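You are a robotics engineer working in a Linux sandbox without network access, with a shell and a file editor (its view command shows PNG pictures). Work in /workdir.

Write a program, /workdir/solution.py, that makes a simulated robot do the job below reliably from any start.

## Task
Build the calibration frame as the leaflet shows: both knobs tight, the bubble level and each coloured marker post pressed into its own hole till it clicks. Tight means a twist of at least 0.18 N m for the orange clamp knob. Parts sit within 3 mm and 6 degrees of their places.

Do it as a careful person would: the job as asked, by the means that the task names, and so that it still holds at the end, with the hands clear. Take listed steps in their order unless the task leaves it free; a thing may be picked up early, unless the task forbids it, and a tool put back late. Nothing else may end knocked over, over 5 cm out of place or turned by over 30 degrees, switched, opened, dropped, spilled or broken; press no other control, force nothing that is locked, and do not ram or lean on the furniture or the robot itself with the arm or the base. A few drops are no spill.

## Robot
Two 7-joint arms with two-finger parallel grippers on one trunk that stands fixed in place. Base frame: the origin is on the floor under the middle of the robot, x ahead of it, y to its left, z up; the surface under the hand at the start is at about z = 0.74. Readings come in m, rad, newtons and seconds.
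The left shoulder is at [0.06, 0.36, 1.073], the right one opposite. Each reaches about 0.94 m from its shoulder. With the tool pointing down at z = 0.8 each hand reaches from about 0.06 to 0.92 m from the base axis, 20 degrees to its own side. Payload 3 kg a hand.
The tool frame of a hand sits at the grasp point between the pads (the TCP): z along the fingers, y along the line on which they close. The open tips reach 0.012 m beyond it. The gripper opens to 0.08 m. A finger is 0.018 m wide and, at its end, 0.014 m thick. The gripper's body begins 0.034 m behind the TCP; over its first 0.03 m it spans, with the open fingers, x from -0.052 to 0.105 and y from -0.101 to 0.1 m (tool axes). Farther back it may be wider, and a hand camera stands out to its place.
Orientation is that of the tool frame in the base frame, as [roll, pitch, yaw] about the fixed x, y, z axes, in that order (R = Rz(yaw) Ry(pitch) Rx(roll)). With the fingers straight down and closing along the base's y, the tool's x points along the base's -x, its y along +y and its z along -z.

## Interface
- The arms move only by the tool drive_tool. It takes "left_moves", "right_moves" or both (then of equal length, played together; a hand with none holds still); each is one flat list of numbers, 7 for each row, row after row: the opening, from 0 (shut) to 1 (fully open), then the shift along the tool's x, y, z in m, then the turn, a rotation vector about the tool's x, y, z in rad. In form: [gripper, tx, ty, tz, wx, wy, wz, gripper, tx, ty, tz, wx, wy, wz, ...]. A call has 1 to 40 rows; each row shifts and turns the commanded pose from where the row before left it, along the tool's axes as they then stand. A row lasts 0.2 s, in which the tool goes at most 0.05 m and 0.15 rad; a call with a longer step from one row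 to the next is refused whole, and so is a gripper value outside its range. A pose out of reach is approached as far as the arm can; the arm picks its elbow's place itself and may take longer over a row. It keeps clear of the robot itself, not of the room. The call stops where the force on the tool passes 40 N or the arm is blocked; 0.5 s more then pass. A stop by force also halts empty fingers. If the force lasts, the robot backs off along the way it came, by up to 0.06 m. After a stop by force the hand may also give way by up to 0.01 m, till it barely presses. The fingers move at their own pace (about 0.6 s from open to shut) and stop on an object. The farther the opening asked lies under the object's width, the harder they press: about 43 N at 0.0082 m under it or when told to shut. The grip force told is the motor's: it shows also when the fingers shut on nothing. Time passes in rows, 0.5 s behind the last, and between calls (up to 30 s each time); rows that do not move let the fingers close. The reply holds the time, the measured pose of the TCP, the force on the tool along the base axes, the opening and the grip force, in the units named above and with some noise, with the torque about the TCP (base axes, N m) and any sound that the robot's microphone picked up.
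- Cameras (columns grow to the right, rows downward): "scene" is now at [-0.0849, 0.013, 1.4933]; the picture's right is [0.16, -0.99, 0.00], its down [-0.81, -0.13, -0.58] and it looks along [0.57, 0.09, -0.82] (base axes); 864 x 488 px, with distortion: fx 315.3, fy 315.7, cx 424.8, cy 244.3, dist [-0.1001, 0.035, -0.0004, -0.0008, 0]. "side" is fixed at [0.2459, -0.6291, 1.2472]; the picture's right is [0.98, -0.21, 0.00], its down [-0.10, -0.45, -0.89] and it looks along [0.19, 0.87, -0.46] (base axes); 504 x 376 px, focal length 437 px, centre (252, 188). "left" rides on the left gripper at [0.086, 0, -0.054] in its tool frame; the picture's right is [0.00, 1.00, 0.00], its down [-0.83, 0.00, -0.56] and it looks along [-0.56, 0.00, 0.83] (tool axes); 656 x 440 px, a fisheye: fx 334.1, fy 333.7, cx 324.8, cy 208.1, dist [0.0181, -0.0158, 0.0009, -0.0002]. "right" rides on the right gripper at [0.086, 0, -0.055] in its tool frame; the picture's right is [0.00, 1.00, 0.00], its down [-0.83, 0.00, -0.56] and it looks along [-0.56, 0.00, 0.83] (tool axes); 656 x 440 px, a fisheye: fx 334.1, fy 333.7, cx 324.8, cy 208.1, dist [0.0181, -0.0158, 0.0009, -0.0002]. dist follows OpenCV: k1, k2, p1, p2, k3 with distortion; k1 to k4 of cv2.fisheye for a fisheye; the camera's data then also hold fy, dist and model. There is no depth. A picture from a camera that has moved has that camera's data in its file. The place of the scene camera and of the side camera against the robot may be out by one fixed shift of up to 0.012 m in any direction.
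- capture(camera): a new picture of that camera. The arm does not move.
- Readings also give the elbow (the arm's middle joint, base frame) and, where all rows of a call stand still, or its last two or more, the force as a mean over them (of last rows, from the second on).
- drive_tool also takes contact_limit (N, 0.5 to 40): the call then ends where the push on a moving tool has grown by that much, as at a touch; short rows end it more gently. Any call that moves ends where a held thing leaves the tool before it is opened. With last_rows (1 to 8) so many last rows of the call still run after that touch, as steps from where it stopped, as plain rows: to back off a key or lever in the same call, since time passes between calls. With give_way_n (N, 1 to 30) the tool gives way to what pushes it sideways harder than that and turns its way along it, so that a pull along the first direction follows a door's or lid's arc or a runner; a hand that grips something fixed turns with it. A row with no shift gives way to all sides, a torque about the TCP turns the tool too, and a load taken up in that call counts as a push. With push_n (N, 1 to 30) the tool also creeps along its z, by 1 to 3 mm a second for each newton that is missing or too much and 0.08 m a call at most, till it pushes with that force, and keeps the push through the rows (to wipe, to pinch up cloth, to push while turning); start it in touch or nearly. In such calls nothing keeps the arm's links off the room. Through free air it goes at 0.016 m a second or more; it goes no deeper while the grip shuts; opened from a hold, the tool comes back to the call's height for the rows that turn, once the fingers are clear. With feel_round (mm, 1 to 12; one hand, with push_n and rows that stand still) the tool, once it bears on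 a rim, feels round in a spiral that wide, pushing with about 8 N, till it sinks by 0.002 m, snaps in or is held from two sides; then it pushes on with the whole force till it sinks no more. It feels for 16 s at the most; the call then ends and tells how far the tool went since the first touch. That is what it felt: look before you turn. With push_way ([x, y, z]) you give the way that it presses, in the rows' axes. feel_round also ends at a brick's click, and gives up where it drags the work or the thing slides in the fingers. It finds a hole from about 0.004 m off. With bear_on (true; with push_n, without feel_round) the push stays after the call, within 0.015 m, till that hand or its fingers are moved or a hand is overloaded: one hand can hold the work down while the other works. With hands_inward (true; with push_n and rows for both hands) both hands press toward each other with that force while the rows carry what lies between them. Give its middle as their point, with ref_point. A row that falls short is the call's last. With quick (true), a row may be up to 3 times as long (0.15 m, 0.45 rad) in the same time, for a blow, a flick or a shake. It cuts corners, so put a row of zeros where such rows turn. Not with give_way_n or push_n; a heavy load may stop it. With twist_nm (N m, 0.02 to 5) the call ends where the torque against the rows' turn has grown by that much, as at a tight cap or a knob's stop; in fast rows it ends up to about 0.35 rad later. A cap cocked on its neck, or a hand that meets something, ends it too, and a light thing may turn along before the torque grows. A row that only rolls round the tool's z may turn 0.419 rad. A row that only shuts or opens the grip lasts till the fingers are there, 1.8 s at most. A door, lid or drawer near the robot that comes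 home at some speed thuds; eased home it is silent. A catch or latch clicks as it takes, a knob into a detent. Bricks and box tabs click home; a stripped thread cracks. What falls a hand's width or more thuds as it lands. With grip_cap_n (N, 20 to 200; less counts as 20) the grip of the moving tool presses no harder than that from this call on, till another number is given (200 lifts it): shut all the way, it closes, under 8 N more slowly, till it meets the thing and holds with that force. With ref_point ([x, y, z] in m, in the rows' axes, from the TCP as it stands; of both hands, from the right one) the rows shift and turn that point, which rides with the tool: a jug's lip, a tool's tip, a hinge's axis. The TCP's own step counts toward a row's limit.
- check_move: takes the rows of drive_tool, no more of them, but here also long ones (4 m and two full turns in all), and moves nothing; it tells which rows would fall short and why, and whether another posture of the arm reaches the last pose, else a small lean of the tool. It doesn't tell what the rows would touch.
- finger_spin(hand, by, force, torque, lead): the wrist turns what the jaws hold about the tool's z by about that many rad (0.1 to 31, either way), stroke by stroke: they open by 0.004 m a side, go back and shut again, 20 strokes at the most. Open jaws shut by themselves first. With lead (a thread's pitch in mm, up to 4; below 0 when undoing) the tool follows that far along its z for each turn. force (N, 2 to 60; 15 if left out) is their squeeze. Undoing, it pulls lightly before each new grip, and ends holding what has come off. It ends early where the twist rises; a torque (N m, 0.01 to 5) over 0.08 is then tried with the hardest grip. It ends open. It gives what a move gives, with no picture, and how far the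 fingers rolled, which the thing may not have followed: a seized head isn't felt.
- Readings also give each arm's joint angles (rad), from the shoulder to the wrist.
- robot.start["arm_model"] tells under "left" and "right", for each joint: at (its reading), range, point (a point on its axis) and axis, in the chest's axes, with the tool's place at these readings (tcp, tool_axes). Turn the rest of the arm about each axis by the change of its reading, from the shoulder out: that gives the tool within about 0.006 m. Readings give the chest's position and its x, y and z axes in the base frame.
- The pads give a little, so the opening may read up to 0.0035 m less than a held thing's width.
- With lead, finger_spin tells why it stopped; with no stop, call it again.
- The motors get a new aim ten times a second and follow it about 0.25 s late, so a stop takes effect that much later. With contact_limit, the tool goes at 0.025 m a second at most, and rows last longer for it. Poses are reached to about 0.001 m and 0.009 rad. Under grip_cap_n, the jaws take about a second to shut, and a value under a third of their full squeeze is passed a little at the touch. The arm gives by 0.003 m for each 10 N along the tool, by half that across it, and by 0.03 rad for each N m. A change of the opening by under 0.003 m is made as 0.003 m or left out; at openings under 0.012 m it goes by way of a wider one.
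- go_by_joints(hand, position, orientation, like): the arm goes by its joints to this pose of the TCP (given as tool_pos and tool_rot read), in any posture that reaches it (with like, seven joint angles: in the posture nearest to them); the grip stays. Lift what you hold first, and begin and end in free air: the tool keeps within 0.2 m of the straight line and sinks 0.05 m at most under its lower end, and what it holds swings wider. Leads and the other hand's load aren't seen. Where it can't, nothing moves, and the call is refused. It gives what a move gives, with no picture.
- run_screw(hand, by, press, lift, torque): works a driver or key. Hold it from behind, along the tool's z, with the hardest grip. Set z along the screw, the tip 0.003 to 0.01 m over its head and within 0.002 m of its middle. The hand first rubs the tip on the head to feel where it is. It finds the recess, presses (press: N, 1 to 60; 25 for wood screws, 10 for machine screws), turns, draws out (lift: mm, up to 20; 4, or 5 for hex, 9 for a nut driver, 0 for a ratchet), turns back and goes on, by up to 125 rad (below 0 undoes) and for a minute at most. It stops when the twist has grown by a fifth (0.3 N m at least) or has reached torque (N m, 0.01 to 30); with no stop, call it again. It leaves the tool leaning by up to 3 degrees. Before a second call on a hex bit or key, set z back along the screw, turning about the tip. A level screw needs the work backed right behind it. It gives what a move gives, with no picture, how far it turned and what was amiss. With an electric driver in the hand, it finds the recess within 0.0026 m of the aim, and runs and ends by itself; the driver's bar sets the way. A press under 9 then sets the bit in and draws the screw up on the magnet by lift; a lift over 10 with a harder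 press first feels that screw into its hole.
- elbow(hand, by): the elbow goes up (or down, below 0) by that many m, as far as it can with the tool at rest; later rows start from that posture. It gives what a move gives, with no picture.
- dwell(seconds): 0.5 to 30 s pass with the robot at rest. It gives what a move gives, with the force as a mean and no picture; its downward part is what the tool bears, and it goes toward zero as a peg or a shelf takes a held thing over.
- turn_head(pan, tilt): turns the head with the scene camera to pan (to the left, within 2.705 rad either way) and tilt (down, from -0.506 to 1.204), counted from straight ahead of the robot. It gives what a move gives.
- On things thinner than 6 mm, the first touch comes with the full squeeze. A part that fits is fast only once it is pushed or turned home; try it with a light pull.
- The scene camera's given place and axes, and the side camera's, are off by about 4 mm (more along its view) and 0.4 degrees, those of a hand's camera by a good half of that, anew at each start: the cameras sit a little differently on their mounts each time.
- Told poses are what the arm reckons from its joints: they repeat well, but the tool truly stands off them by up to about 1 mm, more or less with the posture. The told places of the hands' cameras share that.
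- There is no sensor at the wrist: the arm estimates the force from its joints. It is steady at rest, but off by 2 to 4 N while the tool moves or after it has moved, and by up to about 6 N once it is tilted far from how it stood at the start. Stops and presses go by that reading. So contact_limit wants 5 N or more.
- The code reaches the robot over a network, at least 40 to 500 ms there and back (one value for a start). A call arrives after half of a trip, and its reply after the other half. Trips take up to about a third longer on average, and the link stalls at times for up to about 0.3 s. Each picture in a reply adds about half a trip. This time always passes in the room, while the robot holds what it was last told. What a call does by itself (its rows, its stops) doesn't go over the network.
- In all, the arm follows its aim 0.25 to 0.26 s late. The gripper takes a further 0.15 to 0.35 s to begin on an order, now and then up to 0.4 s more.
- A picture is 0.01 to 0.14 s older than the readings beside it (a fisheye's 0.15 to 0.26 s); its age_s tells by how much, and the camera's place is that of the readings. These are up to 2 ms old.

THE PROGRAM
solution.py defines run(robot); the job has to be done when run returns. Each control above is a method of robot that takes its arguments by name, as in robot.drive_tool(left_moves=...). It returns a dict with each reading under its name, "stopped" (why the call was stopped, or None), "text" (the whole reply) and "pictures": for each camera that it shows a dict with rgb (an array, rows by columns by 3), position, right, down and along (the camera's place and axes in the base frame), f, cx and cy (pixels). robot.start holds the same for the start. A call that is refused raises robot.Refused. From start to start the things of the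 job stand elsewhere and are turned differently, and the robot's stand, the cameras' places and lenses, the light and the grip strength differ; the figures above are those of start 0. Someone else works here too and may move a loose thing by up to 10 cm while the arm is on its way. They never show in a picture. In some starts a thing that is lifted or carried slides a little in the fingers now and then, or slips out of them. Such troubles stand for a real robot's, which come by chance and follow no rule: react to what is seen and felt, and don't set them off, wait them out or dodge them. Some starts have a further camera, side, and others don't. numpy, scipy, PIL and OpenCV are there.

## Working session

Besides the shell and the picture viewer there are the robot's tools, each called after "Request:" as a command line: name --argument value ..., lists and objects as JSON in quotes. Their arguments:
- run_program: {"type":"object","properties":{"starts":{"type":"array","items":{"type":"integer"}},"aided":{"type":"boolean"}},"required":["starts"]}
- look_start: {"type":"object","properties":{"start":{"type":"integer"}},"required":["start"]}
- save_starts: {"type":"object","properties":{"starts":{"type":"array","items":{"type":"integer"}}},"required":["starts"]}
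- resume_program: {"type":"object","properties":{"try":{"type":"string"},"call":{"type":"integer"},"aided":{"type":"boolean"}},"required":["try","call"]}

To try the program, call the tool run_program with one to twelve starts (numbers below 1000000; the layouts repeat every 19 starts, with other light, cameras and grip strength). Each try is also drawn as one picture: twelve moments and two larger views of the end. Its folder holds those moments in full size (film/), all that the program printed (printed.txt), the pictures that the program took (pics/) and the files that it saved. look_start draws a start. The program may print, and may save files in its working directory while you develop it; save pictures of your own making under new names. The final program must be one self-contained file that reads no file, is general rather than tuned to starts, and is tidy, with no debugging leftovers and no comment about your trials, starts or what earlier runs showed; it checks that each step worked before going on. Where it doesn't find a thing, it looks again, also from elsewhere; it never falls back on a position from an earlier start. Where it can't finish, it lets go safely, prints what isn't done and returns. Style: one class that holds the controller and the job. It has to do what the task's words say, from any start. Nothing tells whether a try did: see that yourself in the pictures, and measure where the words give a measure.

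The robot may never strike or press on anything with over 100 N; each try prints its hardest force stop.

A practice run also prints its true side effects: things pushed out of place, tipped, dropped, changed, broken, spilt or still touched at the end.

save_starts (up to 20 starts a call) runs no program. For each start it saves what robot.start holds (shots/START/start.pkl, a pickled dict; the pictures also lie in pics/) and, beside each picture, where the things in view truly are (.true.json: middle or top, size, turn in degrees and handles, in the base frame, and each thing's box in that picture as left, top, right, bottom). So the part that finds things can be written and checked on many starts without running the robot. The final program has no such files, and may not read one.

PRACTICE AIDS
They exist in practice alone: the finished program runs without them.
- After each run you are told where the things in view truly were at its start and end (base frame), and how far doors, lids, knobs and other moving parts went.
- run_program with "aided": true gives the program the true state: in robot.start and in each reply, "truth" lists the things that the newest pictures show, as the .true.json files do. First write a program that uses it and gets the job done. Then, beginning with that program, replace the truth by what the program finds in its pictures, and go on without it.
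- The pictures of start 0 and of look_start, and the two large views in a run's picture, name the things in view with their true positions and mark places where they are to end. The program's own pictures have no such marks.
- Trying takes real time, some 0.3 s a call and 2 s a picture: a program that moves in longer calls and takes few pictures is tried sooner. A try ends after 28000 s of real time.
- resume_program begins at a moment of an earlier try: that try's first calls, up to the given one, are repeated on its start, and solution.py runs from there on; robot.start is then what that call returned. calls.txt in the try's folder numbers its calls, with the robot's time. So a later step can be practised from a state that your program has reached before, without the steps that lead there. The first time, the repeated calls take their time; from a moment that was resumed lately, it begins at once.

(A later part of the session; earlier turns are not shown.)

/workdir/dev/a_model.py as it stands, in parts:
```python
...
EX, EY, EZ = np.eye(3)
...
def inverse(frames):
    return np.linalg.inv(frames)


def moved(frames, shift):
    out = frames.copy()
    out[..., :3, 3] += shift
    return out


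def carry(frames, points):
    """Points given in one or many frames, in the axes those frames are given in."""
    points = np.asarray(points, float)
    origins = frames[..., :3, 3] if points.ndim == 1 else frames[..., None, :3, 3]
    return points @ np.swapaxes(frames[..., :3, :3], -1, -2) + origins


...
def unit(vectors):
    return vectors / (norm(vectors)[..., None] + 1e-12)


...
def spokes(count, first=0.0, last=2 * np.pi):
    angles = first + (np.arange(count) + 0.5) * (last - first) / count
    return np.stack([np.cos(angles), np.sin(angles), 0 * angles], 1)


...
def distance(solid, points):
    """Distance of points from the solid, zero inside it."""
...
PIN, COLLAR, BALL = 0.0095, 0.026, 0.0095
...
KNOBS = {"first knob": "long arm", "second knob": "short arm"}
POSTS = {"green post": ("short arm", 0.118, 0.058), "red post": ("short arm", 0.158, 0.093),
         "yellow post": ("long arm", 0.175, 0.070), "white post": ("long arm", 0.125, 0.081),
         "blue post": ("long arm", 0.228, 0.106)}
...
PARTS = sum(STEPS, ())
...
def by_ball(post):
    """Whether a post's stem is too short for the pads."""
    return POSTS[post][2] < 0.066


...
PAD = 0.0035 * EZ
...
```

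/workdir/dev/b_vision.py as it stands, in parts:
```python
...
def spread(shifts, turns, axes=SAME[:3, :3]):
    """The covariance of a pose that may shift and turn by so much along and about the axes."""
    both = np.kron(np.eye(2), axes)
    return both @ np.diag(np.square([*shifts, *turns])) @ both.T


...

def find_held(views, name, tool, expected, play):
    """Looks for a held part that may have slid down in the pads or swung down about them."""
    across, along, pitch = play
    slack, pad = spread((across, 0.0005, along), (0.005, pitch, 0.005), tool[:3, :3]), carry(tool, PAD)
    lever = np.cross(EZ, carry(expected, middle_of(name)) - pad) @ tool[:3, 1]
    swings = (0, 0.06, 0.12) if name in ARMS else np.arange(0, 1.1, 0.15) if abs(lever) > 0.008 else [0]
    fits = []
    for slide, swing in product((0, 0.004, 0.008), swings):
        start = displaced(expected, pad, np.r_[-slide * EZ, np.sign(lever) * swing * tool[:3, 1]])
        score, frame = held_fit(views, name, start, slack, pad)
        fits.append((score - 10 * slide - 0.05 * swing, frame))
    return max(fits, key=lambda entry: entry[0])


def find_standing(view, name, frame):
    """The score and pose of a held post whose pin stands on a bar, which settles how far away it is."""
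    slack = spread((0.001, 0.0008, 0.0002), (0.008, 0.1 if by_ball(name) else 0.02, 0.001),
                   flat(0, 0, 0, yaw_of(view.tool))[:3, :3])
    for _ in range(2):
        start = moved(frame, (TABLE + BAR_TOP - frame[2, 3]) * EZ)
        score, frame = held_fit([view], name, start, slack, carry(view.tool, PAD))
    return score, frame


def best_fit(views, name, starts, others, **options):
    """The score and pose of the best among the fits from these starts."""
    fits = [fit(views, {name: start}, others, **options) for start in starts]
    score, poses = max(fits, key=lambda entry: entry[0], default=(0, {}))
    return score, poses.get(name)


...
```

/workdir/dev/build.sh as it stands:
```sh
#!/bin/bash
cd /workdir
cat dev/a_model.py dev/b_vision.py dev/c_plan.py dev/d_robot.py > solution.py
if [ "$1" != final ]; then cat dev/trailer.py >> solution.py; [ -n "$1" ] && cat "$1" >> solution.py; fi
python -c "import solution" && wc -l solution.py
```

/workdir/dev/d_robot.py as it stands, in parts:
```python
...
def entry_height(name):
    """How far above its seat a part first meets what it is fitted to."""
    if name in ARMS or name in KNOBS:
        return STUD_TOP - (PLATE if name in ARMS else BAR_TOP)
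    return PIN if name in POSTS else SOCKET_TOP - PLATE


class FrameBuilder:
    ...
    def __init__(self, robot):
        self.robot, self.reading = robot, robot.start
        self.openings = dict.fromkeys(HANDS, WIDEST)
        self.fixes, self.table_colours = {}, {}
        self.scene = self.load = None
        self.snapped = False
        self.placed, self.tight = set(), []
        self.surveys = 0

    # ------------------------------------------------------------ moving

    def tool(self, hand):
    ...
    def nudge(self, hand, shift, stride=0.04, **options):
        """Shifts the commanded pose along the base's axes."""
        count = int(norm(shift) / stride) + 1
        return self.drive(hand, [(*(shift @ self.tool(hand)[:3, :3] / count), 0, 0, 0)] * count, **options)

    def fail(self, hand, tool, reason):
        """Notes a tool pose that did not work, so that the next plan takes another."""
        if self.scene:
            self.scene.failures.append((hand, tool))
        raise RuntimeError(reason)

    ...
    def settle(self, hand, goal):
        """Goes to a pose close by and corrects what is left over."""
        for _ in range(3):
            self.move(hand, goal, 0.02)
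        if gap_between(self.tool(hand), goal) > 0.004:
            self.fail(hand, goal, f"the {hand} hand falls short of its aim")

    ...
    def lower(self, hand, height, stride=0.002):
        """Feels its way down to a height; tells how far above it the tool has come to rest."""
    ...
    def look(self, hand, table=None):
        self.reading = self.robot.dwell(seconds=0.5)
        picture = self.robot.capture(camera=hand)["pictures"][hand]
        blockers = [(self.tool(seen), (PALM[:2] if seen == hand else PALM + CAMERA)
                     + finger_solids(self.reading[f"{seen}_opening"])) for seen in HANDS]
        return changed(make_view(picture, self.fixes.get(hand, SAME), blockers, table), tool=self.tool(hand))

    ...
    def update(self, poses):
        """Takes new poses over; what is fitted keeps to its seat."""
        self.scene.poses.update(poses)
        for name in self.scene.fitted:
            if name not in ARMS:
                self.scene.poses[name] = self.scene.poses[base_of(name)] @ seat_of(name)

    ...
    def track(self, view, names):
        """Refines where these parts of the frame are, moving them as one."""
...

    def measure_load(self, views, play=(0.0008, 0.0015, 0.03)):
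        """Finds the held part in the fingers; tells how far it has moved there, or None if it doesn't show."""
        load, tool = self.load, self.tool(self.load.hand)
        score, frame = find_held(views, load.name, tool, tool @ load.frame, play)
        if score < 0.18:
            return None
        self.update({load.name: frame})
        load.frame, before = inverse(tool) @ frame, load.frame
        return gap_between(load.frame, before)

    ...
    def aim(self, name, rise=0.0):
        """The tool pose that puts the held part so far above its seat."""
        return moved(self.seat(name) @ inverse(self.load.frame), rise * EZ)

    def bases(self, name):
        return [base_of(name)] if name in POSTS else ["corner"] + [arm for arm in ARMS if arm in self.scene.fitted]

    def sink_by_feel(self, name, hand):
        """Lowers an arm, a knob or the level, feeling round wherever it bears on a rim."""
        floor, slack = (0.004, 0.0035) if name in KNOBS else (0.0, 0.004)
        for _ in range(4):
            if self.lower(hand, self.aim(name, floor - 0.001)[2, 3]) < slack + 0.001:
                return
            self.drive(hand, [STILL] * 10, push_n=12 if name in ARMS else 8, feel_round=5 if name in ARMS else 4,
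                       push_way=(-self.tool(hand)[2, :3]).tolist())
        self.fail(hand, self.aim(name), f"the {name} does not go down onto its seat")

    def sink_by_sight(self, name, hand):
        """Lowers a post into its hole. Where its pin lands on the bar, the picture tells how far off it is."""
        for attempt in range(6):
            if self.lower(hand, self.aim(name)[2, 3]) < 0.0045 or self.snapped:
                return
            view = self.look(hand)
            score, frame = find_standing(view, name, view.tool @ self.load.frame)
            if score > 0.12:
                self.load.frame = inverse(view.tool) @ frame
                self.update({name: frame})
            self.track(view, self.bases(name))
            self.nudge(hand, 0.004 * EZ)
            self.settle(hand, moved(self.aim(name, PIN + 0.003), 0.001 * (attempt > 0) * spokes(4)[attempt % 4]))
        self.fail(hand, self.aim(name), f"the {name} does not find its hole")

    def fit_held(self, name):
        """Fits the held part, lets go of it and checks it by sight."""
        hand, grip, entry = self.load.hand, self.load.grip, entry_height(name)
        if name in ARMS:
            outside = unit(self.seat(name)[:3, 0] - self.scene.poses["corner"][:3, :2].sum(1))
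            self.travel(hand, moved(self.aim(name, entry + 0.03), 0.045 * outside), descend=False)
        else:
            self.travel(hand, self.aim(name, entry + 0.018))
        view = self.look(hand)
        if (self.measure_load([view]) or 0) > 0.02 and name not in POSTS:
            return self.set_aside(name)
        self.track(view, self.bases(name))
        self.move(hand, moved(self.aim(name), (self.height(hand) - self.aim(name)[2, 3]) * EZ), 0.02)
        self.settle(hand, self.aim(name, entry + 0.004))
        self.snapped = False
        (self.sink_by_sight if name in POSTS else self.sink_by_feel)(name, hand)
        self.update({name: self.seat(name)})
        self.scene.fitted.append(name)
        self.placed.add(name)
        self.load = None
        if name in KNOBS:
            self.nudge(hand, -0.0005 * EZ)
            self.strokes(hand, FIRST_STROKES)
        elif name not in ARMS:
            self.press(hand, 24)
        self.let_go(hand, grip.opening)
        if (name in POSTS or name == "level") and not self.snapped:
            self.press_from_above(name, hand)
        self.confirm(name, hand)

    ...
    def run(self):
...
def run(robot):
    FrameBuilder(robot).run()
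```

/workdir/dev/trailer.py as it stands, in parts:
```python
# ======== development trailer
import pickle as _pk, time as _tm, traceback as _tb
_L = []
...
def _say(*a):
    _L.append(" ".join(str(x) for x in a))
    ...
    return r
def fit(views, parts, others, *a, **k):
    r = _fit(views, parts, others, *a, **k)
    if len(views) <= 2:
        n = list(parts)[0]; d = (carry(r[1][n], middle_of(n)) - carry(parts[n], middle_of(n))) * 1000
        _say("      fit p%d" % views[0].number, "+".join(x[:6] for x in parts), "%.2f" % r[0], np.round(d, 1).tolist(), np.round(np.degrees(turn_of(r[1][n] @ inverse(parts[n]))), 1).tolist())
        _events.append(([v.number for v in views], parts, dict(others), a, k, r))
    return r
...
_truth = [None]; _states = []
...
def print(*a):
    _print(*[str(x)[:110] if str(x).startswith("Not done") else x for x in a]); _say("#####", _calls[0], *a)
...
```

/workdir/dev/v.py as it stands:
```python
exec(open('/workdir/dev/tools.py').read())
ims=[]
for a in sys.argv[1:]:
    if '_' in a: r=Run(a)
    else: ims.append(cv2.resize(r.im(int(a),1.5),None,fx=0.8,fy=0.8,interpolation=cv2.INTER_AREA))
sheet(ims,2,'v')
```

View /workdir/pics/v.png

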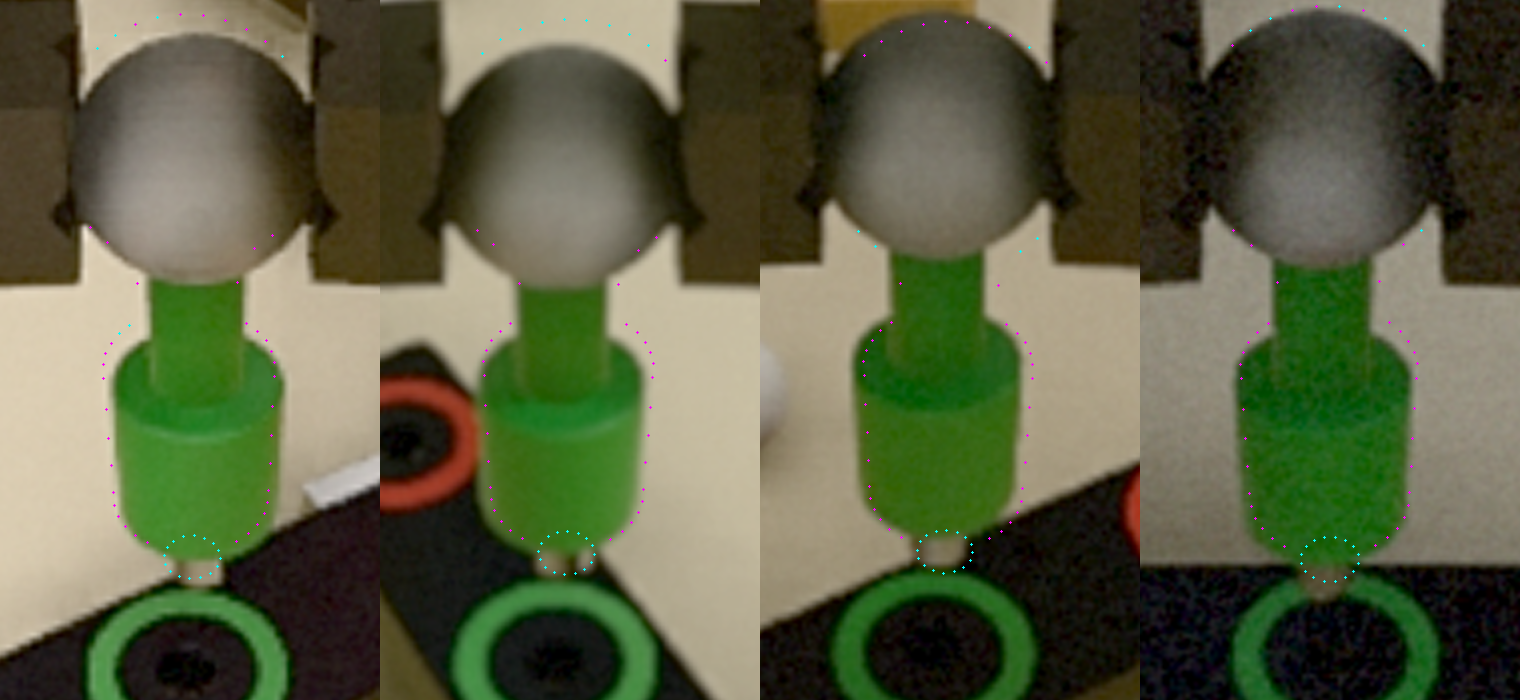

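```bash
cd /workdir; python - <<'EOF'
import re
p='dev/d_robot.py'; s=open(p).read()
a=s.index("    def sink_by_sight"); b=s.index("    def fit_held")
s=s[:a]+'''    def sink_by_sight(self, name, hand, view):
        """Brings a post's pin into its hole along the line of sight, on which the picture can't tell its distance."""
        load, eye = self.load, carry(inverse(view.tool), view.eye[:3, 3])
        for attempt in range(6):
            sight = self.aim(name)[:3, :3] @ unit(load.frame[:3, 3] - eye)
            self.settle(hand, moved(self.aim(name, PIN), -0.008 * sight))
            view = self.look(hand)
            score, frame = held_fit([view], name, view.tool @ load.frame, play_of(name, view.tool), carry(view.tool, PAD))
            if score > 0.12:
                load.frame = inverse(view.tool) @ frame
                self.update({name: frame})
            self.track(view, self.bases(name))
            offset = 0.0008 * (attempt > 1) * spokes(4)[attempt % 4]
            self.settle(hand, moved(self.aim(name, PIN), offset - 0.007 * sight))
            self.nudge(hand, 0.009 * sight, 0.001, contact_limit=6)
            above = self.lower(hand, self.aim(name)[2, 3])
            if above < 0.0045 or self.snapped:
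                return
            load.frame = moved(load.frame, (PIN - above) / sight[2] * sight @ self.tool(hand)[:3, :3])
            self.nudge(hand, 0.005 * EZ)
        self.fail(hand, self.aim(name), f"the {name} does not find its hole")

'''+s[b:]
s=s.replace('''        self.settle(hand, self.aim(name, entry + 0.004))
        self.snapped = False
        (self.sink_by_sight if name in POSTS else self.sink_by_feel)(name, hand)
''','''        self.snapped = False
        if name in POSTS:
            self.sink_by_sight(name, hand, view)
        else:
            self.sink_by_feel(name, hand)
''')
s=s.replace('''        floor, slack = (0.004, 0.0035) if name in KNOBS else (0.0, 0.004)
''','''        floor, slack = (0.004, 0.0035) if name in KNOBS else (0.0, 0.004)
        self.settle(hand, self.aim(name, entry_height(name) + 0.004))
''')
s=s.replace('''    def measure_load(self, views, play=(0.0008, 0.0015, 0.03)):''','''    def measure_load(self, views, play=None):''')
s=s.replace('''find_held(views, load.name, tool, tool @ load.frame, play)''','''find_held(views, load.name, tool, tool @ load.frame, play_of(load.name, tool, play))''')
open(p,'w').write(s)
p='dev/b_vision.py'; s=open(p).read()
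a=s.index("def find_standing"); b=s.index("def best_fit")
s=s[:a]+s[b:]
s=s.replace('''def find_held(views, name, tool, expected, play):
    """Looks for a held part that may have slid down in the pads or swung down about them."""
    across, along, pitch = play
    slack, pad = spread((across, 0.0005, along), (0.005, pitch, 0.005), tool[:3, :3]), carry(tool, PAD)
''','''def play_of(name, tool, play=None):
    """How far a held part may be off: by play across and along the fingers and in pitch about the pads."""
    usual = (0.0006, 0.0006, 0.04 if by_ball(name) else 0.008) if name in POSTS else (0.0008, 0.0015, 0.03)
    across, along, pitch = play or usual
    return spread((across, 0.0005, along), (0.005, pitch, 0.005), tool[:3, :3])


def find_held(views, name, tool, expected, slack):
    """Looks for a held part that may have slid down in the pads or swung down about them."""
    pad = carry(tool, PAD)
''')
open(p,'w').write(s)
p='dev/trailer.py'; s=open(p).read()
s=s.replace('''def fit(views, parts, others, *a, **k):''','''_hf = held_fit
def held_fit(views, name, start, slack, centre):
    r = _hf(views, name, start, slack, centre)
    if _sys._getframe(1).f_code.co_name == "sink_by_sight":
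        tool = views[0].tool; tr = [x for x in _truth[0] or [] if name.split()[0] in x["name"] and "post" in x["name"]]
        _say("      pin p%d" % views[0].number, name, "%.2f" % r[0], np.round((inverse(tool) @ r[1] - inverse(tool) @ start)[:3, 3] * 1000, 1).tolist(), "at", np.round((inverse(tool) @ r[1])[:3, 3] * 1000, 1).tolist(), "tilt %.1f" % np.degrees(np.arccos(r[1][2, 2])), tr and tr[0]["tilt"])
        _events.append(([v.number for v in views], {name: start}, {}, (), dict(centre=centre, tool=tool), (r[0], {name: r[1]})))
    return r
def fit(views, parts, others, *a, **k):''')
s=s.replace("import pickle as _pk,","import sys as _sys, pickle as _pk,")
open(p,'w').write(s)
EOF
cat > dev/m_posts.py <<'EOF'
def _main(b):
    b.placed = set(PARTS[:5]); b.tight = list(KNOBS)
    b.run()
EOF
dev/build.sh dev/m_posts.py; for s in 0 2 5 6 7 3; do grep -m1 "take(green" runs/026_start$s/log.txt; done; sed -n 335,339p runs/026_start3/calls.txt | cut -c1-100
```

```text
1803 solution.py
545 1131s take(green post,plan(0.3 left right w0.0146))
320 640s take(green post,plan(0.3 right left w0.0146))
376 816s take(green post,plan(2.7 right left w0.0146))
331 711s  take(green post,plan(6.0 left left w0.058))
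357 735s take(green post,plan(0.4 right left w0.0146))
337 614s take(green post,plan(0.0 left right w0.0146))
335 612.6 s drive_tool
336 613.6 s dwell
337 613.7 s capture
338 616.0 s drive_tool
339 616.8 s drive_tool
```

Request:
resume_program --try "026_start2" --call 319 --aided true

```text
start 2: the program ran to its end; ended at 973 s after 231 calls; force stops 18, the hardest at 109 N; side effects: none; picture: runs/027_start2/film.png
truly, at the start (base frame, m): steel corner piece middle [0.632, 0.019, 0.758], turned -174.0 degrees; long frame arm middle [0.672, 0.282, 0.753], turned 60.0 degrees; short frame arm middle [0.505, 0.021, 0.753], turned 100.0 degrees; orange clamp knob middle [0.524, 0.234, 0.746], turned 82.0 degrees; orange clamp knob middle [0.786, 0.149, 0.746], turned -162.0 degrees; bubble level middle [0.834, -0.157, 0.75], turned 131.0 degrees; yellow marker post middle [0.583, -0.136, 0.748], turned 20.0 degrees; red marker post middle [0.597, -0.28, 0.791], turned 180.0 degrees; green marker post middle [0.573, -0.38, 0.748], turned -121.0 degrees; blue marker post middle [0.693, -0.28, 0.797], turned -180.0 degrees; white marker post middle [0.741, -0.28, 0.785], turned -180.0 degrees; white spacer middle [0.545, -0.575, 0.753], turned -90.0 degrees; calibration frame leaflet middle [0.942, 0.106, 0.873], turned -89.0 degrees; battery pack middle [0.635, -0.6, 0.751], turned -90.0 degrees; white spacer middle [0.545, -0.63, 0.753], turned -90.0 degrees; motor board middle [0.725, -0.6, 0.749], turned -90.0 degrees
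truly, at the end (base frame, m): steel corner piece middle [0.592, -0.017, 0.759], turned 117.0 degrees; long frame arm middle [0.569, 0.088, 0.753], turned 119.0 degrees; short frame arm middle [0.546, -0.077, 0.753], turned -152.0 degrees; orange clamp knob middle [0.601, 0.031, 0.772], turned 36.0 degrees; orange clamp knob middle [0.572, -0.062, 0.772], turned 133.0 degrees; bubble level middle [0.633, -0.03, 0.764], turned 176.0 degrees; yellow marker post middle [0.65, -0.142, 0.749], turned 163.0 degrees; red marker post middle [0.494, -0.104, 0.803], turned 179.0 degrees; green marker post middle [0.529, -0.085, 0.785], turned -99.0 degrees; blue marker post middle [0.693, -0.28, 0.797], turned -180.0 degrees; white marker post middle [0.741, -0.28, 0.785], turned -180.0 degrees; white spacer middle [0.545, -0.575, 0.753], turned -90.0 degrees; white spacer middle [0.545, -0.63, 0.753], turned -90.0 degrees
Setback: the right hand was stopped on its way.
Setback: the right hand falls short of its aim.
Setback: the right hand falls short of its aim.
Setback: the right hand falls short of its aim.
Setback: the right hand falls short of its aim.
Setback: the right hand falls short of its aim.
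Setback: the right hand falls short of its aim.
Not done: the yellow post is not fitted; the blue post is not fitted; the white post is not fitted.
calls 231 pics 23 sim 973 real 301 cpu 45 asides 6
```

```bash
cd /workdir; cut -c1-210 runs/027_start2/log.txt | head -120
```

```text
0 640s survey()
38 698s take(green post,plan(0.3 right left w0.0146))
      fit p10 green  0.73 [-0.7, -0.4, -0.1] [-0.0, 0.0, 0.8]
44   lower(right,0.7536,0.0050) -> -0.0001  z=13.5 F=[-0.9, 1.1, 2.7] o=28.8 g=0.0
45  close_on(right,<[568.9, -394.6, 753.6] y-108 t0>,.) -> None  z=13.4 F=[-0.8, 1.1, 2.8] o=14.0 g=20.8
46 738s  hand_over()
      held p11 green post 0.58 [-2.3, -0.6, -3.4] [0.0, 7.0, 0.1]
58   measure_load(.,.) -> 0.0104 
72 775s fit_held(green post)
      held p13 green post 0.76 [-0.0, 0.5, 0.3] [-0.0, -0.8, -0.0]
76  measure_load(.) -> 0.0015 
      fit p13 short  0.80 [-0.4, -0.1, 0.0] [-0.0, 0.0, -0.1]
      pin p14 green post 0.69 [-0.4, 0.2, 0.3] at [-1.1, 0.7, 52.6] tilt 0.4 3
      fit p14 short  0.79 [0.0, -0.4, 0.1] [-0.0, 0.0, 0.1]
88  lower(left,0.8093) -> 0.0002  z=69.5 F=[-0.3, 0.5, 0.9] o=17.5 g=21.2
   ! 98 ['heard: snap']
99  press(left,24) -> None  z=66.4 F=[1.7, 0.1, 2.0] o=17.5 g=20.8
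101 802s  confirm(green post,left)
      fit p15 short  0.79 [0.1, 0.1, -0.0] [0.0, 0.0, 0.0]
      fit p15 green  0.55 [-0.2, 1.3, -0.0] [-0.0, 0.0, -0.0]
103 803s take(red post,plan(0.0 right right w0.008))
      fit p16 red po 0.82 [-1.0, -1.6, -0.1] [0.0, 0.0, 0.1]
114   lower(right,0.8112,0.0050) -> -0.0010  z=70.2 F=[2.1, 1.3, 2.0] o=33.5 g=0.0
116  close_on(right,<[596.5, -282.6, 811.2] y-120 t0>,.) -> None  z=70.4 F=[1.4, 1.9, 1.9] o=7.5 g=20.5
117 823s fit_held(red post)
      held p17 red post 0.66 [-0.0, -0.4, -0.3] [0.4, 0.3, -0.0]
122  measure_load(.) -> 0.0014 
      fit p17 short  0.75 [-0.6, -0.3, -0.0] [-0.0, 0.0, 0.0]
      pin p18 red post 0.45 [-0.4, -0.3, 0.1] at [-0.0, -1.2, 65.8] tilt 0.3 1
      fit p18 short  0.79 [0.0, 0.2, -0.0] [-0.0, 0.0, -0.0]
133  lower(right,0.8225) -> 0.0012  z=83.7 F=[0.8, 0.1, 4.4] o=7.5 g=20.9
   ! 137 ['heard: snap']
138  press(right,24) -> None  z=82.4 F=[-0.7, -1.2, 6.9] o=7.5 g=20.7
140 845s  confirm(red post,right)
      fit p19 short  0.80 [-0.0, 0.3, -0.0] [-0.0, 0.0, 0.0]
      fit p19 red po 0.65 [0.2, -0.5, -0.0] [-0.0, -0.0, 0.0]
142 846s take(yellow post,plan(2.1 right left w0.0146))
      fit p20 yellow 0.54 [0.5, 0.0, -0.0] [0.0, -0.0, 0.0]
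      fit p20 yellow 0.54 [0.5, 0.0, -0.0] [0.0, -0.0, 0.0]
      fit p20 yellow 0.51 [5.6, 2.2, -0.1] [0.0, -0.0, 4.5]
      fit p20 yellow 0.07 [1.0, -0.3, -0.0] [-0.0, 0.0, -9.3]
      fit p20 yellow 0.08 [-3.8, 3.0, 0.0] [0.0, -0.0, 3.5]
150   lower(right,0.7536,0.0050) -> 0.0004  z=14.0 F=[0.8, 1.2, 1.3] o=28.5 g=0.1
152  close_on(right,<[603.6, -130.1, 753.6] y20 t0>,.) -> None  z=13.7 F=[0.8, 2.3, 0.9] o=14.0 g=21.1
153 862s  hand_over()
      held p21 yellow post 0.24 [0.5, -0.4, 3.0] [-0.0, 51.3, -0.1]
165   measure_load(.,.) -> 0.0456 
   ! 168 ['stopped in row 6 (right hand): the force on the tool passed its limit at 40 N (the readings are from after the stop)']
##### 170 Setback: the right hand was stopped on its way.
170 888s free_hands()
174 896s  set_aside(yellow post)
174 896s   take(yellow post,plan(0.9 right right w0.0146))
174 896s   put_down(<[620.0, -140.0, 746.9] y0 t88>)
   ! 177 ['stopped in row 8 (right hand): the force on the tool passed its limit at 40 N (the readings are from after the stop)']
   ! 179 ['stopped in row 1 (right hand): the force on the tool passed its limit at 109 N (the readings are from after the stop)']
   ! 180 ['stopped in row 1 (right hand): the force on the tool passed its limit at 40 N (the readings are from after the stop)']
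##### 180 Setback: the right hand falls short of its aim.
180 909s free_hands()
182 912s  set_aside(yellow post)
182 912s   take(yellow post,plan(0.9 right right w0.0146))
182 912s   put_down(<[620.0, -140.0, 746.9] y0 t88>)
   ! 185 ['stopped in row 8 (right hand): the force on the tool passed its limit at 40 N (the readings are from after the stop)']
   ! 187 ['stopped in row 1 (right hand): the force on the tool passed its limit at 47 N (the readings are from after the stop)']
   ! 188 ['stopped in row 1 (right hand): the force on the tool passed its limit at 40 N (the readings are from after the stop)']
##### 188 Setback: the right hand falls short of its aim.
188 919s free_hands()
190 922s  set_aside(yellow post)
190 922s   take(yellow post,plan(0.9 right right w0.0146))
190 922s   put_down(<[620.0, -140.0, 746.9] y0 t88>)
   ! 193 ['stopped in row 8 (right hand): the force on the tool passed its limit at 40 N (the readings are from after the stop)']
   ! 195 ['stopped in row 1 (right hand): the force on the tool passed its limit at 100 N (the readings are from after the stop)']
   ! 196 ['stopped in row 1 (right hand): the force on the tool passed its limit at 40 N (the readings are from after the stop)']
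##### 196 Setback: the right hand falls short of its aim.
196 929s free_hands()
198 931s  set_aside(yellow post)
198 931s   take(yellow post,plan(0.9 right right w0.0146))
198 931s   put_down(<[620.0, -140.0, 746.9] y0 t88>)
   ! 201 ['stopped in row 8 (right hand): the force on the tool passed its limit at 40 N (the readings are from after the stop)']
   ! 203 ['stopped in row 1 (right hand): the force on the tool passed its limit at 52 N (the readings are from after the stop)']
##### 204 Setback: the right hand falls short of its aim.
204 939s free_hands()
206 941s  set_aside(yellow post)
206 941s   take(yellow post,plan(0.9 right right w0.0146))
206 941s   put_down(<[620.0, -140.0, 746.9] y0 t88>)
   ! 209 ['stopped in row 8 (right hand): the force on the tool passed its limit at 40 N (the readings are from after the stop)']
   ! 211 ['stopped in row 1 (right hand): the force on the tool passed its limit at 81 N (the readings are from after the stop)']
   ! 212 ['stopped in row 1 (right hand): the force on the tool passed its limit at 40 N (the readings are from after the stop)']
##### 212 Setback: the right hand falls short of its aim.
212 949s free_hands()
214 951s  set_aside(yellow post)
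214 951s   take(yellow post,plan(0.9 right right w0.0146))
214 951s   put_down(<[620.0, -140.0, 746.9] y0 t88>)
   ! 217 ['stopped in row 8 (right hand): the force on the tool passed its limit at 40 N (the readings are from after the stop)']
   ! 219 ['stopped in row 1 (right hand): the force on the tool passed its limit at 96 N (the readings are from after the stop)']
   ! 220 ['stopped in row 1 (right hand): the force on the tool passed its limit at 40 N (the readings are from after the stop)']
##### 220 Setback: the right hand falls short of its aim.
220 959s give_up()
222  lower(right,0.7550,0.0050) -> 0.0230  z=38.0 F=[-2.8, 1.6, 0.9] o=14.0 g=20.7
224 963s  free_hands()
##### 231 Not done: the yellow post is not fitted; the blue post is not fitted; the white post is not fitted.
```

View /workdir/runs/027_start2/film.png

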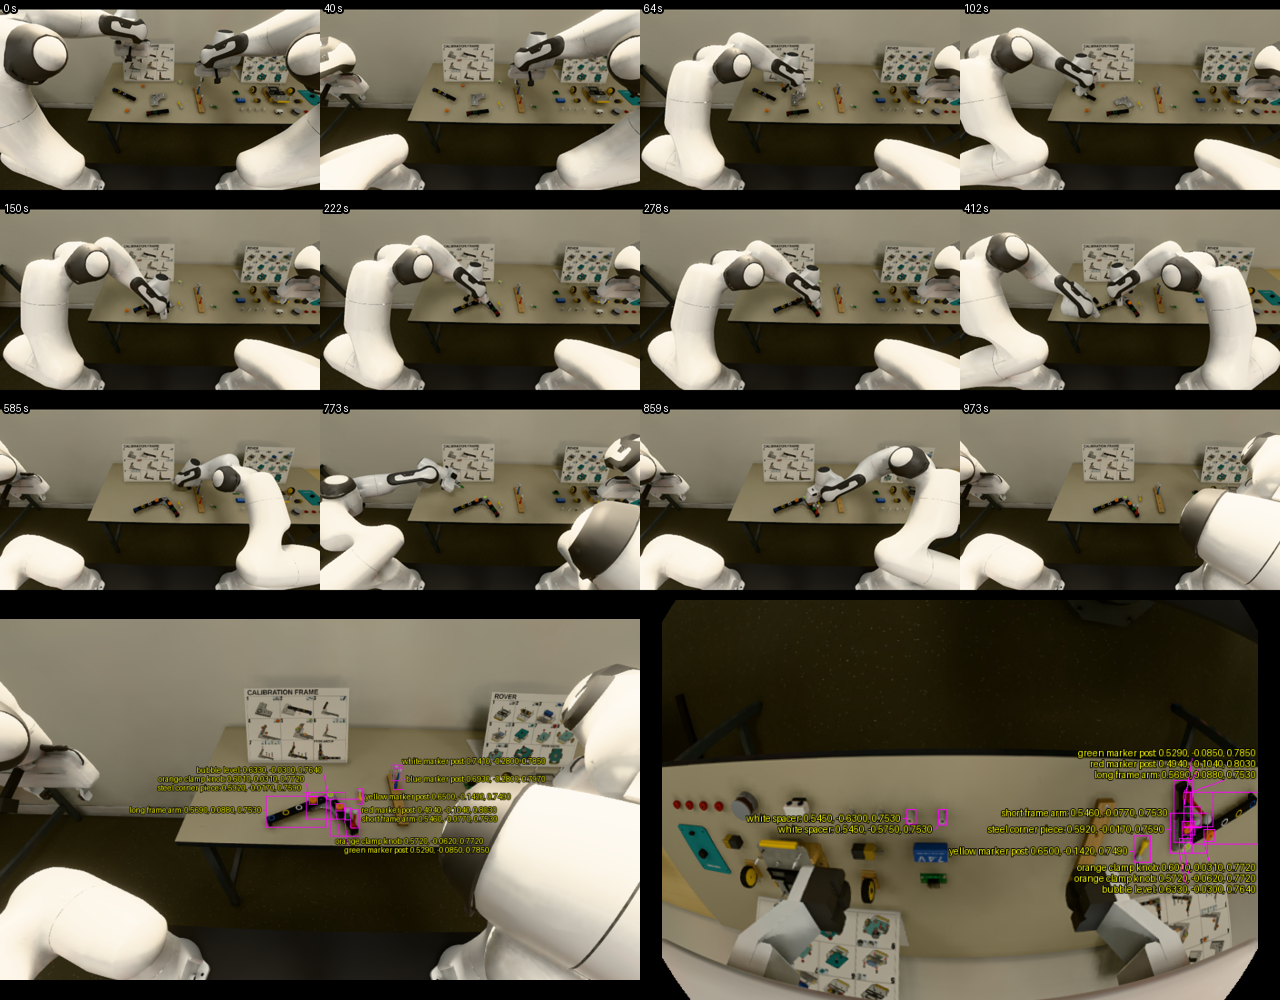

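```bash
cd /workdir; cat > dev/s.py <<'EOF'
# states: TAG first last
exec(open('/workdir/dev/tools.py').read())
S=pickle.load(open('/workdir/runs/%s/states.pkl'%sys.argv[1],'rb')); a,b=int(sys.argv[2]),int(sys.argv[3])
for n,name,k,r in S:
    if a<=n<=b:
        h='left' if 'left_moves' in k or k.get('hand')=='left' else 'right'
        mv=np.array(k.get(h+'_moves',[0]*7)).reshape(-1,7)
        R=Rotation.from_euler('xyz',r[h+'_tool_rot']).as_matrix()
        print(n,name[:5],h[0],'rows',len(mv),'sum',(mv[:,1:4].sum(0)*1000).round(0),np.degrees(mv[:,4:].sum(0)).round(0),'->',(np.array(r[h+'_tool_pos'])*1000).round(0),'z',R[:,2].round(2),'x',R[:,0].round(2),'F',r[h+'_ft_force'],'o',r[h+'_opening'],(r['stopped'] or '')[:70],r[h+'_joint angles'] if len(sys.argv)>4 else '')
EOF
python dev/s.py 027_start2 152 181 | cut -c1-260; python dev/v.py 027_start2 20 21 22
```

```text
152 drive r rows 1 sum [0. 0. 0.] [0. 0. 0.] -> [ 603. -130.  754.] z [ 0.  0. -1.] x [0.94 0.34 0.  ] F [0.8, 2.3, 0.9] o 0.014  
153 drive r rows 4 sum [  0.  -0. -15.] [0. 0. 0.] -> [ 603. -131.  769.] z [ 0.  0. -1.] x [0.94 0.34 0.  ] F [0.4, 2.7, -0.9] o 0.014  
154 drive r rows 2 sum [  0.  -0. -30.] [-0. -0.  0.] -> [ 603. -130.  798.] z [ 0.  0. -1.] x [0.94 0.34 0.  ] F [-0.7, 0.3, -0.1] o 0.0145  
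155 drive r rows 21 sum [ 16. -38. -50.] [ 40. -43. 100.] -> [ 660. -115.  844.] z [-0.    0.69 -0.72] x [-0.   -0.72 -0.69] F [-0.4, 1.3, 0.5] o 0.014  
156 drive r rows 1 sum [-1.  0.  0.] [ 0.  0. -0.] -> [ 660. -114.  845.] z [-0.    0.69 -0.72] x [-0.   -0.72 -0.69] F [-0.7, 0.9, 0.2] o 0.014  
157 drive l rows 19 sum [-471. -152.  351.] [ 33. -45.  81.] -> [661.  -6. 947.] z [-0.   -0.69 -0.72] x [-0.01  0.72 -0.69] F [1.4, 0.4, 1.1] o 0.0335  
158 drive l rows 1 sum [-1. -1.  1.] [-0.  0.  0.] -> [659.  -8. 948.] z [-0.   -0.69 -0.72] x [ 0.01  0.72 -0.69] F [2.0, 0.7, 0.7] o 0.0335  
159 drive l rows 4 sum [ 1.  1. 70.] [-0.  0. -0.] -> [661. -56. 896.] z [ 0.   -0.69 -0.72] x [ 0.    0.72 -0.69] F [1.6, -0.5, 0.6] o 0.0335  
160 drive l rows 1 sum [-1. -1. -1.] [ 0.  0. -0.] -> [659. -56. 897.] z [-0.   -0.69 -0.72] x [-0.01  0.72 -0.69] F [1.6, -0.9, -0.3] o 0.0335  
161 drive l rows 1 sum [0. 1. 0.] [-0.  0.  0.] -> [660. -56. 898.] z [ 0.   -0.69 -0.72] x [ 0.    0.72 -0.69] F [1.5, -0.9, -0.2] o 0.0335  
162 dwell r rows 1 sum [0 0 0] [0. 0. 0.] -> [ 660. -114.  845.] z [-0.    0.69 -0.72] x [-0.   -0.72 -0.69] F [-0.1, 0.4, -0.1] o 0.014  
164 dwell r rows 1 sum [0 0 0] [0. 0. 0.] -> [ 660. -114.  845.] z [-0.    0.69 -0.72] x [-0.   -0.72 -0.69] F [-0.1, 0.4, 0.0] o 0.014  
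166 drive l rows 5 sum [  0.   0. -90.] [-0.  0. -0.] -> [660.   6. 962.] z [ 0.   -0.69 -0.72] x [ 0.    0.72 -0.69] F [0.1, -0.1, -0.2] o 0.0335  
167 drive r rows 2 sum [-19.   0. -19.] [ 0.  0. -0.] -> [ 660. -114.  872.] z [ 0.    0.69 -0.72] x [-0.   -0.72 -0.69] F [0.9, 1.0, -0.5] o 0.014  
168 drive r rows 7 sum [-155.    1.  219.] [  0. -26.   0.] -> [664.  42. 869.] z [ 0.01  0.86 -0.5 ] x [ 0.01 -0.5  -0.86] F [0.0, 0.6, 0.6] o 0.014 stopped in row 6 (right hand): the force on the tool passed its limit  
169 drive l rows 1 sum [0. 0. 0.] [0. 0. 0.] -> [664.  13. 962.] z [ 0.01 -0.69 -0.72] x [-0.    0.72 -0.69] F [0.9, -1.0, 0.4] o 0.0338  
170 drive l rows 6 sum [  -0.   -0. -120.] [ 0. -0.  0.] -> [ 663.   96. 1049.] z [ 0.01 -0.69 -0.72] x [-0.    0.72 -0.69] F [1.3, 0.3, 0.3] o 0.0335  
171 drive l rows 1 sum [0. 0. 0.] [0. 0. 0.] -> [ 663.   96. 1049.] z [ 0.01 -0.69 -0.72] x [-0.    0.72 -0.69] F [1.7, 0.4, 0.4] o 0.0475  
172 drive l rows 19 sum [ 450.   39. -248.] [-32.  44. -81.] -> [ 300.  550. 1100.] z [ 0. -0. -1.] x [-1.  0. -0.] F [0.4, -1.2, 0.9] o 0.0795  
173 drive l rows 1 sum [ 1. -1.  0.] [-0.  0. -0.] -> [ 301.  550. 1100.] z [-0. -0. -1.] x [-1.  0.  0.] F [0.6, -1.4, 0.5] o 0.0795  
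174 elbow l rows 1 sum [0 0 0] [0. 0. 0.] -> [ 301.  550. 1100.] z [-0. -0. -1.] x [-1.  0.  0.] F [0.5, -1.2, 0.5] o 0.0795  
175 drive r rows 3 sum [-39.  -1. -23.] [-0.  0.  0.] -> [664.  41. 914.] z [ 0.01  0.86 -0.51] x [ 0.01 -0.51 -0.86] F [0.6, 0.9, 0.6] o 0.014  
176 drive r rows 19 sum [  78.  -88. -117.] [73.  9. 52.] -> [ 630. -139.  915.] z [ 0.78  0.   -0.62] x [-0.62 -0.   -0.78] F [0.2, 3.0, 2.0] o 0.014  
177 drive r rows 8 sum [111.  -0.  89.] [0. 0. 0.] -> [ 630. -141.  784.] z [ 0.78 -0.   -0.63] x [-0.63 -0.   -0.78] F [2.9, 0.9, 7.0] o 0.014 stopped in row 8 (right hand): the force on the tool passed its limit  
178 drive r rows 1 sum [9. 1. 7.] [-0. -0.  0.] -> [ 631. -139.  780.] z [ 0.75  0.   -0.66] x [-0.66 -0.   -0.75] F [4.6, 1.3, 23.7] o 0.014  
179 drive r rows 1 sum [ 6. -0.  4.] [ 0. -2.  0.] -> [ 630. -138.  780.] z [ 0.73 -0.01 -0.68] x [-0.68  0.03 -0.73] F [-3.5, 9.0, 0.6] o 0.014 stopped in row 1 (right hand): the force on the tool passed its limit  
180 drive r rows 1 sum [ 5. -2.  5.] [-1. -4. -2.] -> [ 630. -143.  778.] z [ 0.73 -0.02 -0.68] x [-0.68  0.02 -0.74] F [-1.2, 3.1, 1.5] o 0.014 stopped in row 1 (right hand): the force on the tool passed its limit  
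181 drive l rows 1 sum [0. 0. 0.] [0. 0. 0.] -> [ 301.  549. 1100.] z [-0. -0. -1.] x [-1.  0.  0.] F [0.0, -0.6, 0.6] o 0.0795  
```

View /workdir/pics/v.png

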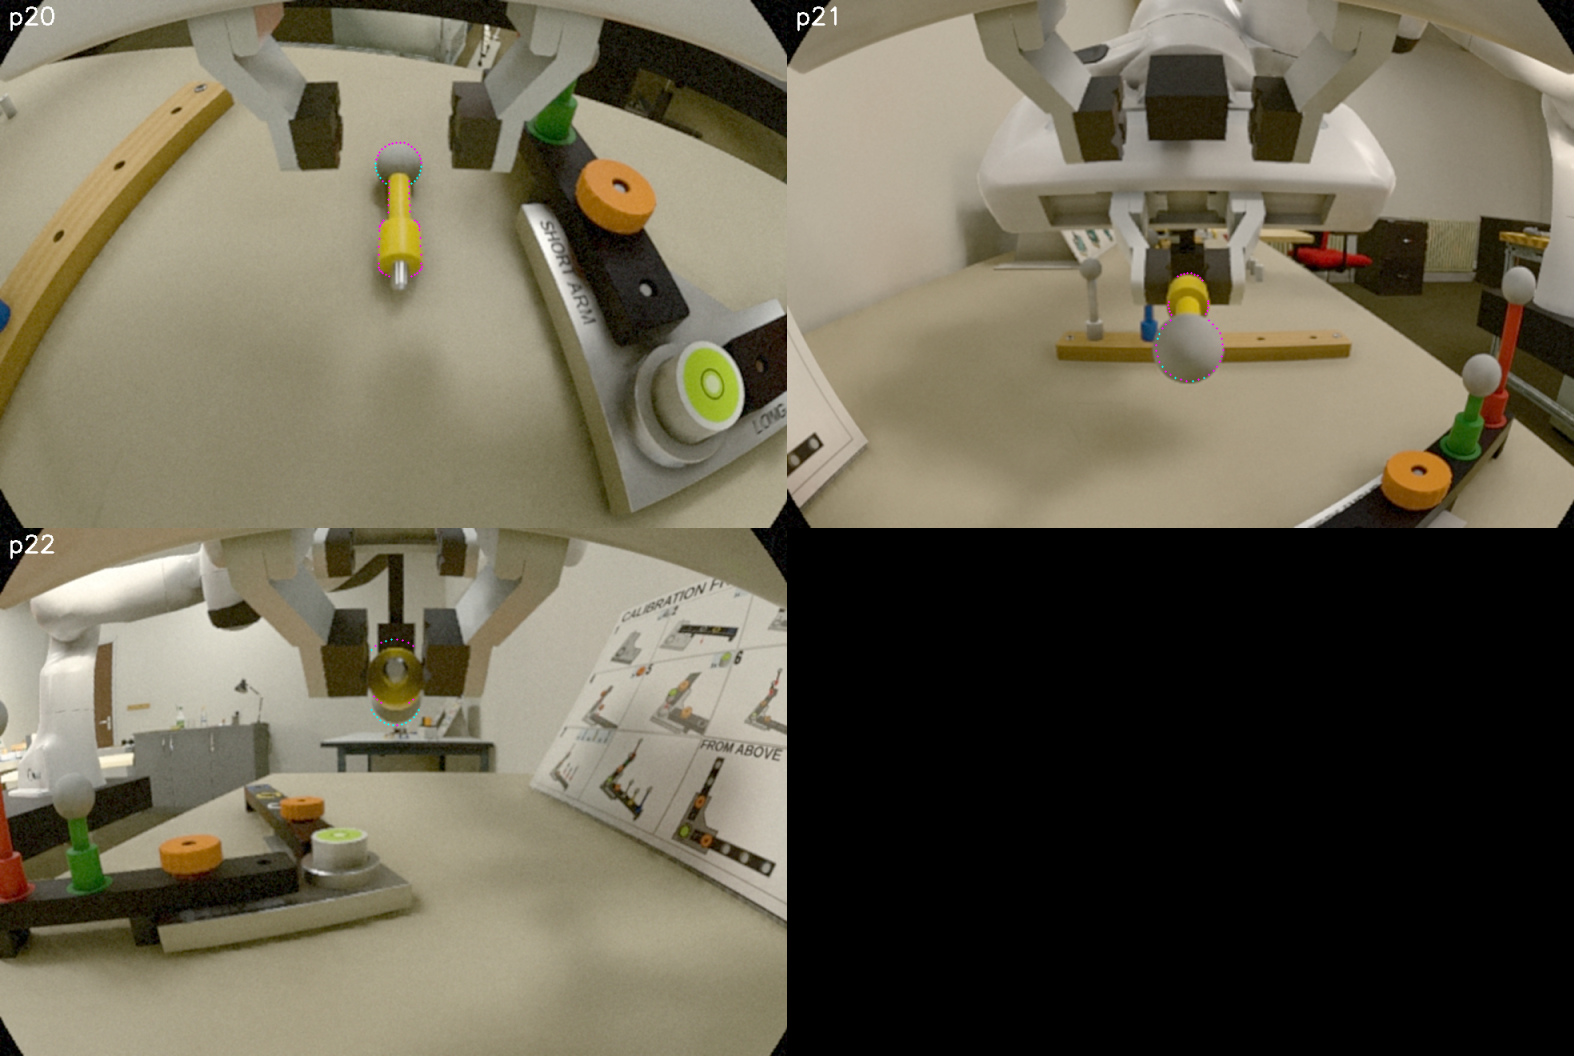

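```bash
cd /workdir; cat runs/02[3-6]_start*/log.txt | grep '^ *!' | sed -E 's/^ *! [0-9]+ //; s/[0-9]+(\.[0-9]+)?/N/g' | cut -c1-230 | sort | uniq -c | sort -rn | head -30; grep -B3 -A3 "passed its limit" runs/026_start*/log.txt | cut -c1-200 | head -40
```

```text
     52 ['heard: snap']
      9 ['stopped in row N (left hand): the held thing left the tool']
      6 ['the right tool went since the first touch: [-N, -N, -N]', 'stopped in row N (right hand): it sank and bears again, or is held from two sides']
      5 ['the left tool went since the first touch: [-N, N, -N]', 'stopped in row N (left hand): it sank and bears again, or is held from two sides']
      2 ['stopped in row N (right hand): the held thing left the tool']
      2 ['stopped in row N (left hand): the force on the tool passed its limit at N N (the readings are from after the stop)']
      1 ['the right tool went since the first touch: [N, -N, -N]', 'stopped in row N (right hand): it sank and bears again, or is held from two sides']
      1 ['the left tool went since the first touch: [N, -N, -N]', 'stopped in row N (left hand): it sank and bears again, or is held from two sides']
      1 ['the left tool went since the first touch: [-N, N, N]', 'stopped in row N (left hand): it sank and bears again, or is held from two sides']
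      1 ['the left tool went since the first touch: [-N, N, -N]', 'heard: snap', 'stopped in row N (left hand): it sank and bears again, or is held from two sides']
      1 ['the left tool went since the first touch: [-N, -N, -N]']
      1 ['the left tool went since the first touch: [-N, -N, -N]', 'stopped in row N (left hand): it sank and bears again, or is held from two sides']
      1 ['heard: thud', 'stopped in row N (left hand): the held thing left the tool']
runs/026_start0/log.txt-38 61s take(corner,plan(0.8 left left w0.037))
runs/026_start0/log.txt-      fit p10 corner 0.76 [-0.3, 0.3, -0.0] [0.0, -0.0, 0.1]
runs/026_start0/log.txt-46   lower(left,0.7668,0.0050) -> -0.0004  z=26.4 F=[-0.6, 0.0, 2.0] o=51.1 g=0.1
runs/026_start0/log.txt:   ! 47 ['stopped in row 1 (left hand): the force on the tool passed its limit at 40 N (the readings are from after the stop)']
runs/026_start0/log.txt-47  close_on(left,<[434.2, 72.5, 766.8] y116 t0>,.) -> None  z=26.2 F=[-4.7, 2.2, 1.8] o=37.7 g=43.5
runs/026_start0/log.txt-48 78s put_down(<[560.0, 15.0, 740.0] y105 t0>)
runs/026_start0/log.txt-   ! 49 ['stopped in row 7 (left hand): the held thing left the tool']
--
runs/026_start5/log.txt-125  measure_load(.) -> 0.0011 
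runs/026_start5/log.txt-      fit p24 corner 0.81 [0.1, 0.3, 0.1] [0.0, -0.0, 0.2]
runs/026_start5/log.txt-131  lower(left,0.7650) -> 0.0014  z=26.4 F=[-1.7, 0.3, 1.5] o=25.8 g=30.0
runs/026_start5/log.txt:   ! 132 ['stopped in row 1 (left hand): the force on the tool passed its limit at 40 N (the readings are from after the stop)']
runs/026_start5/log.txt-133 268s  confirm(long arm,left)
runs/026_start5/log.txt-      fit p25 corner+long a 0.80 [0.0, -0.4, 0.1] [-0.2, -0.1, 0.3]
runs/026_start5/log.txt-      fit p25 long a 0.80 [-0.1, 0.0, 0.1] [-0.0, -0.0, 0.1]
```

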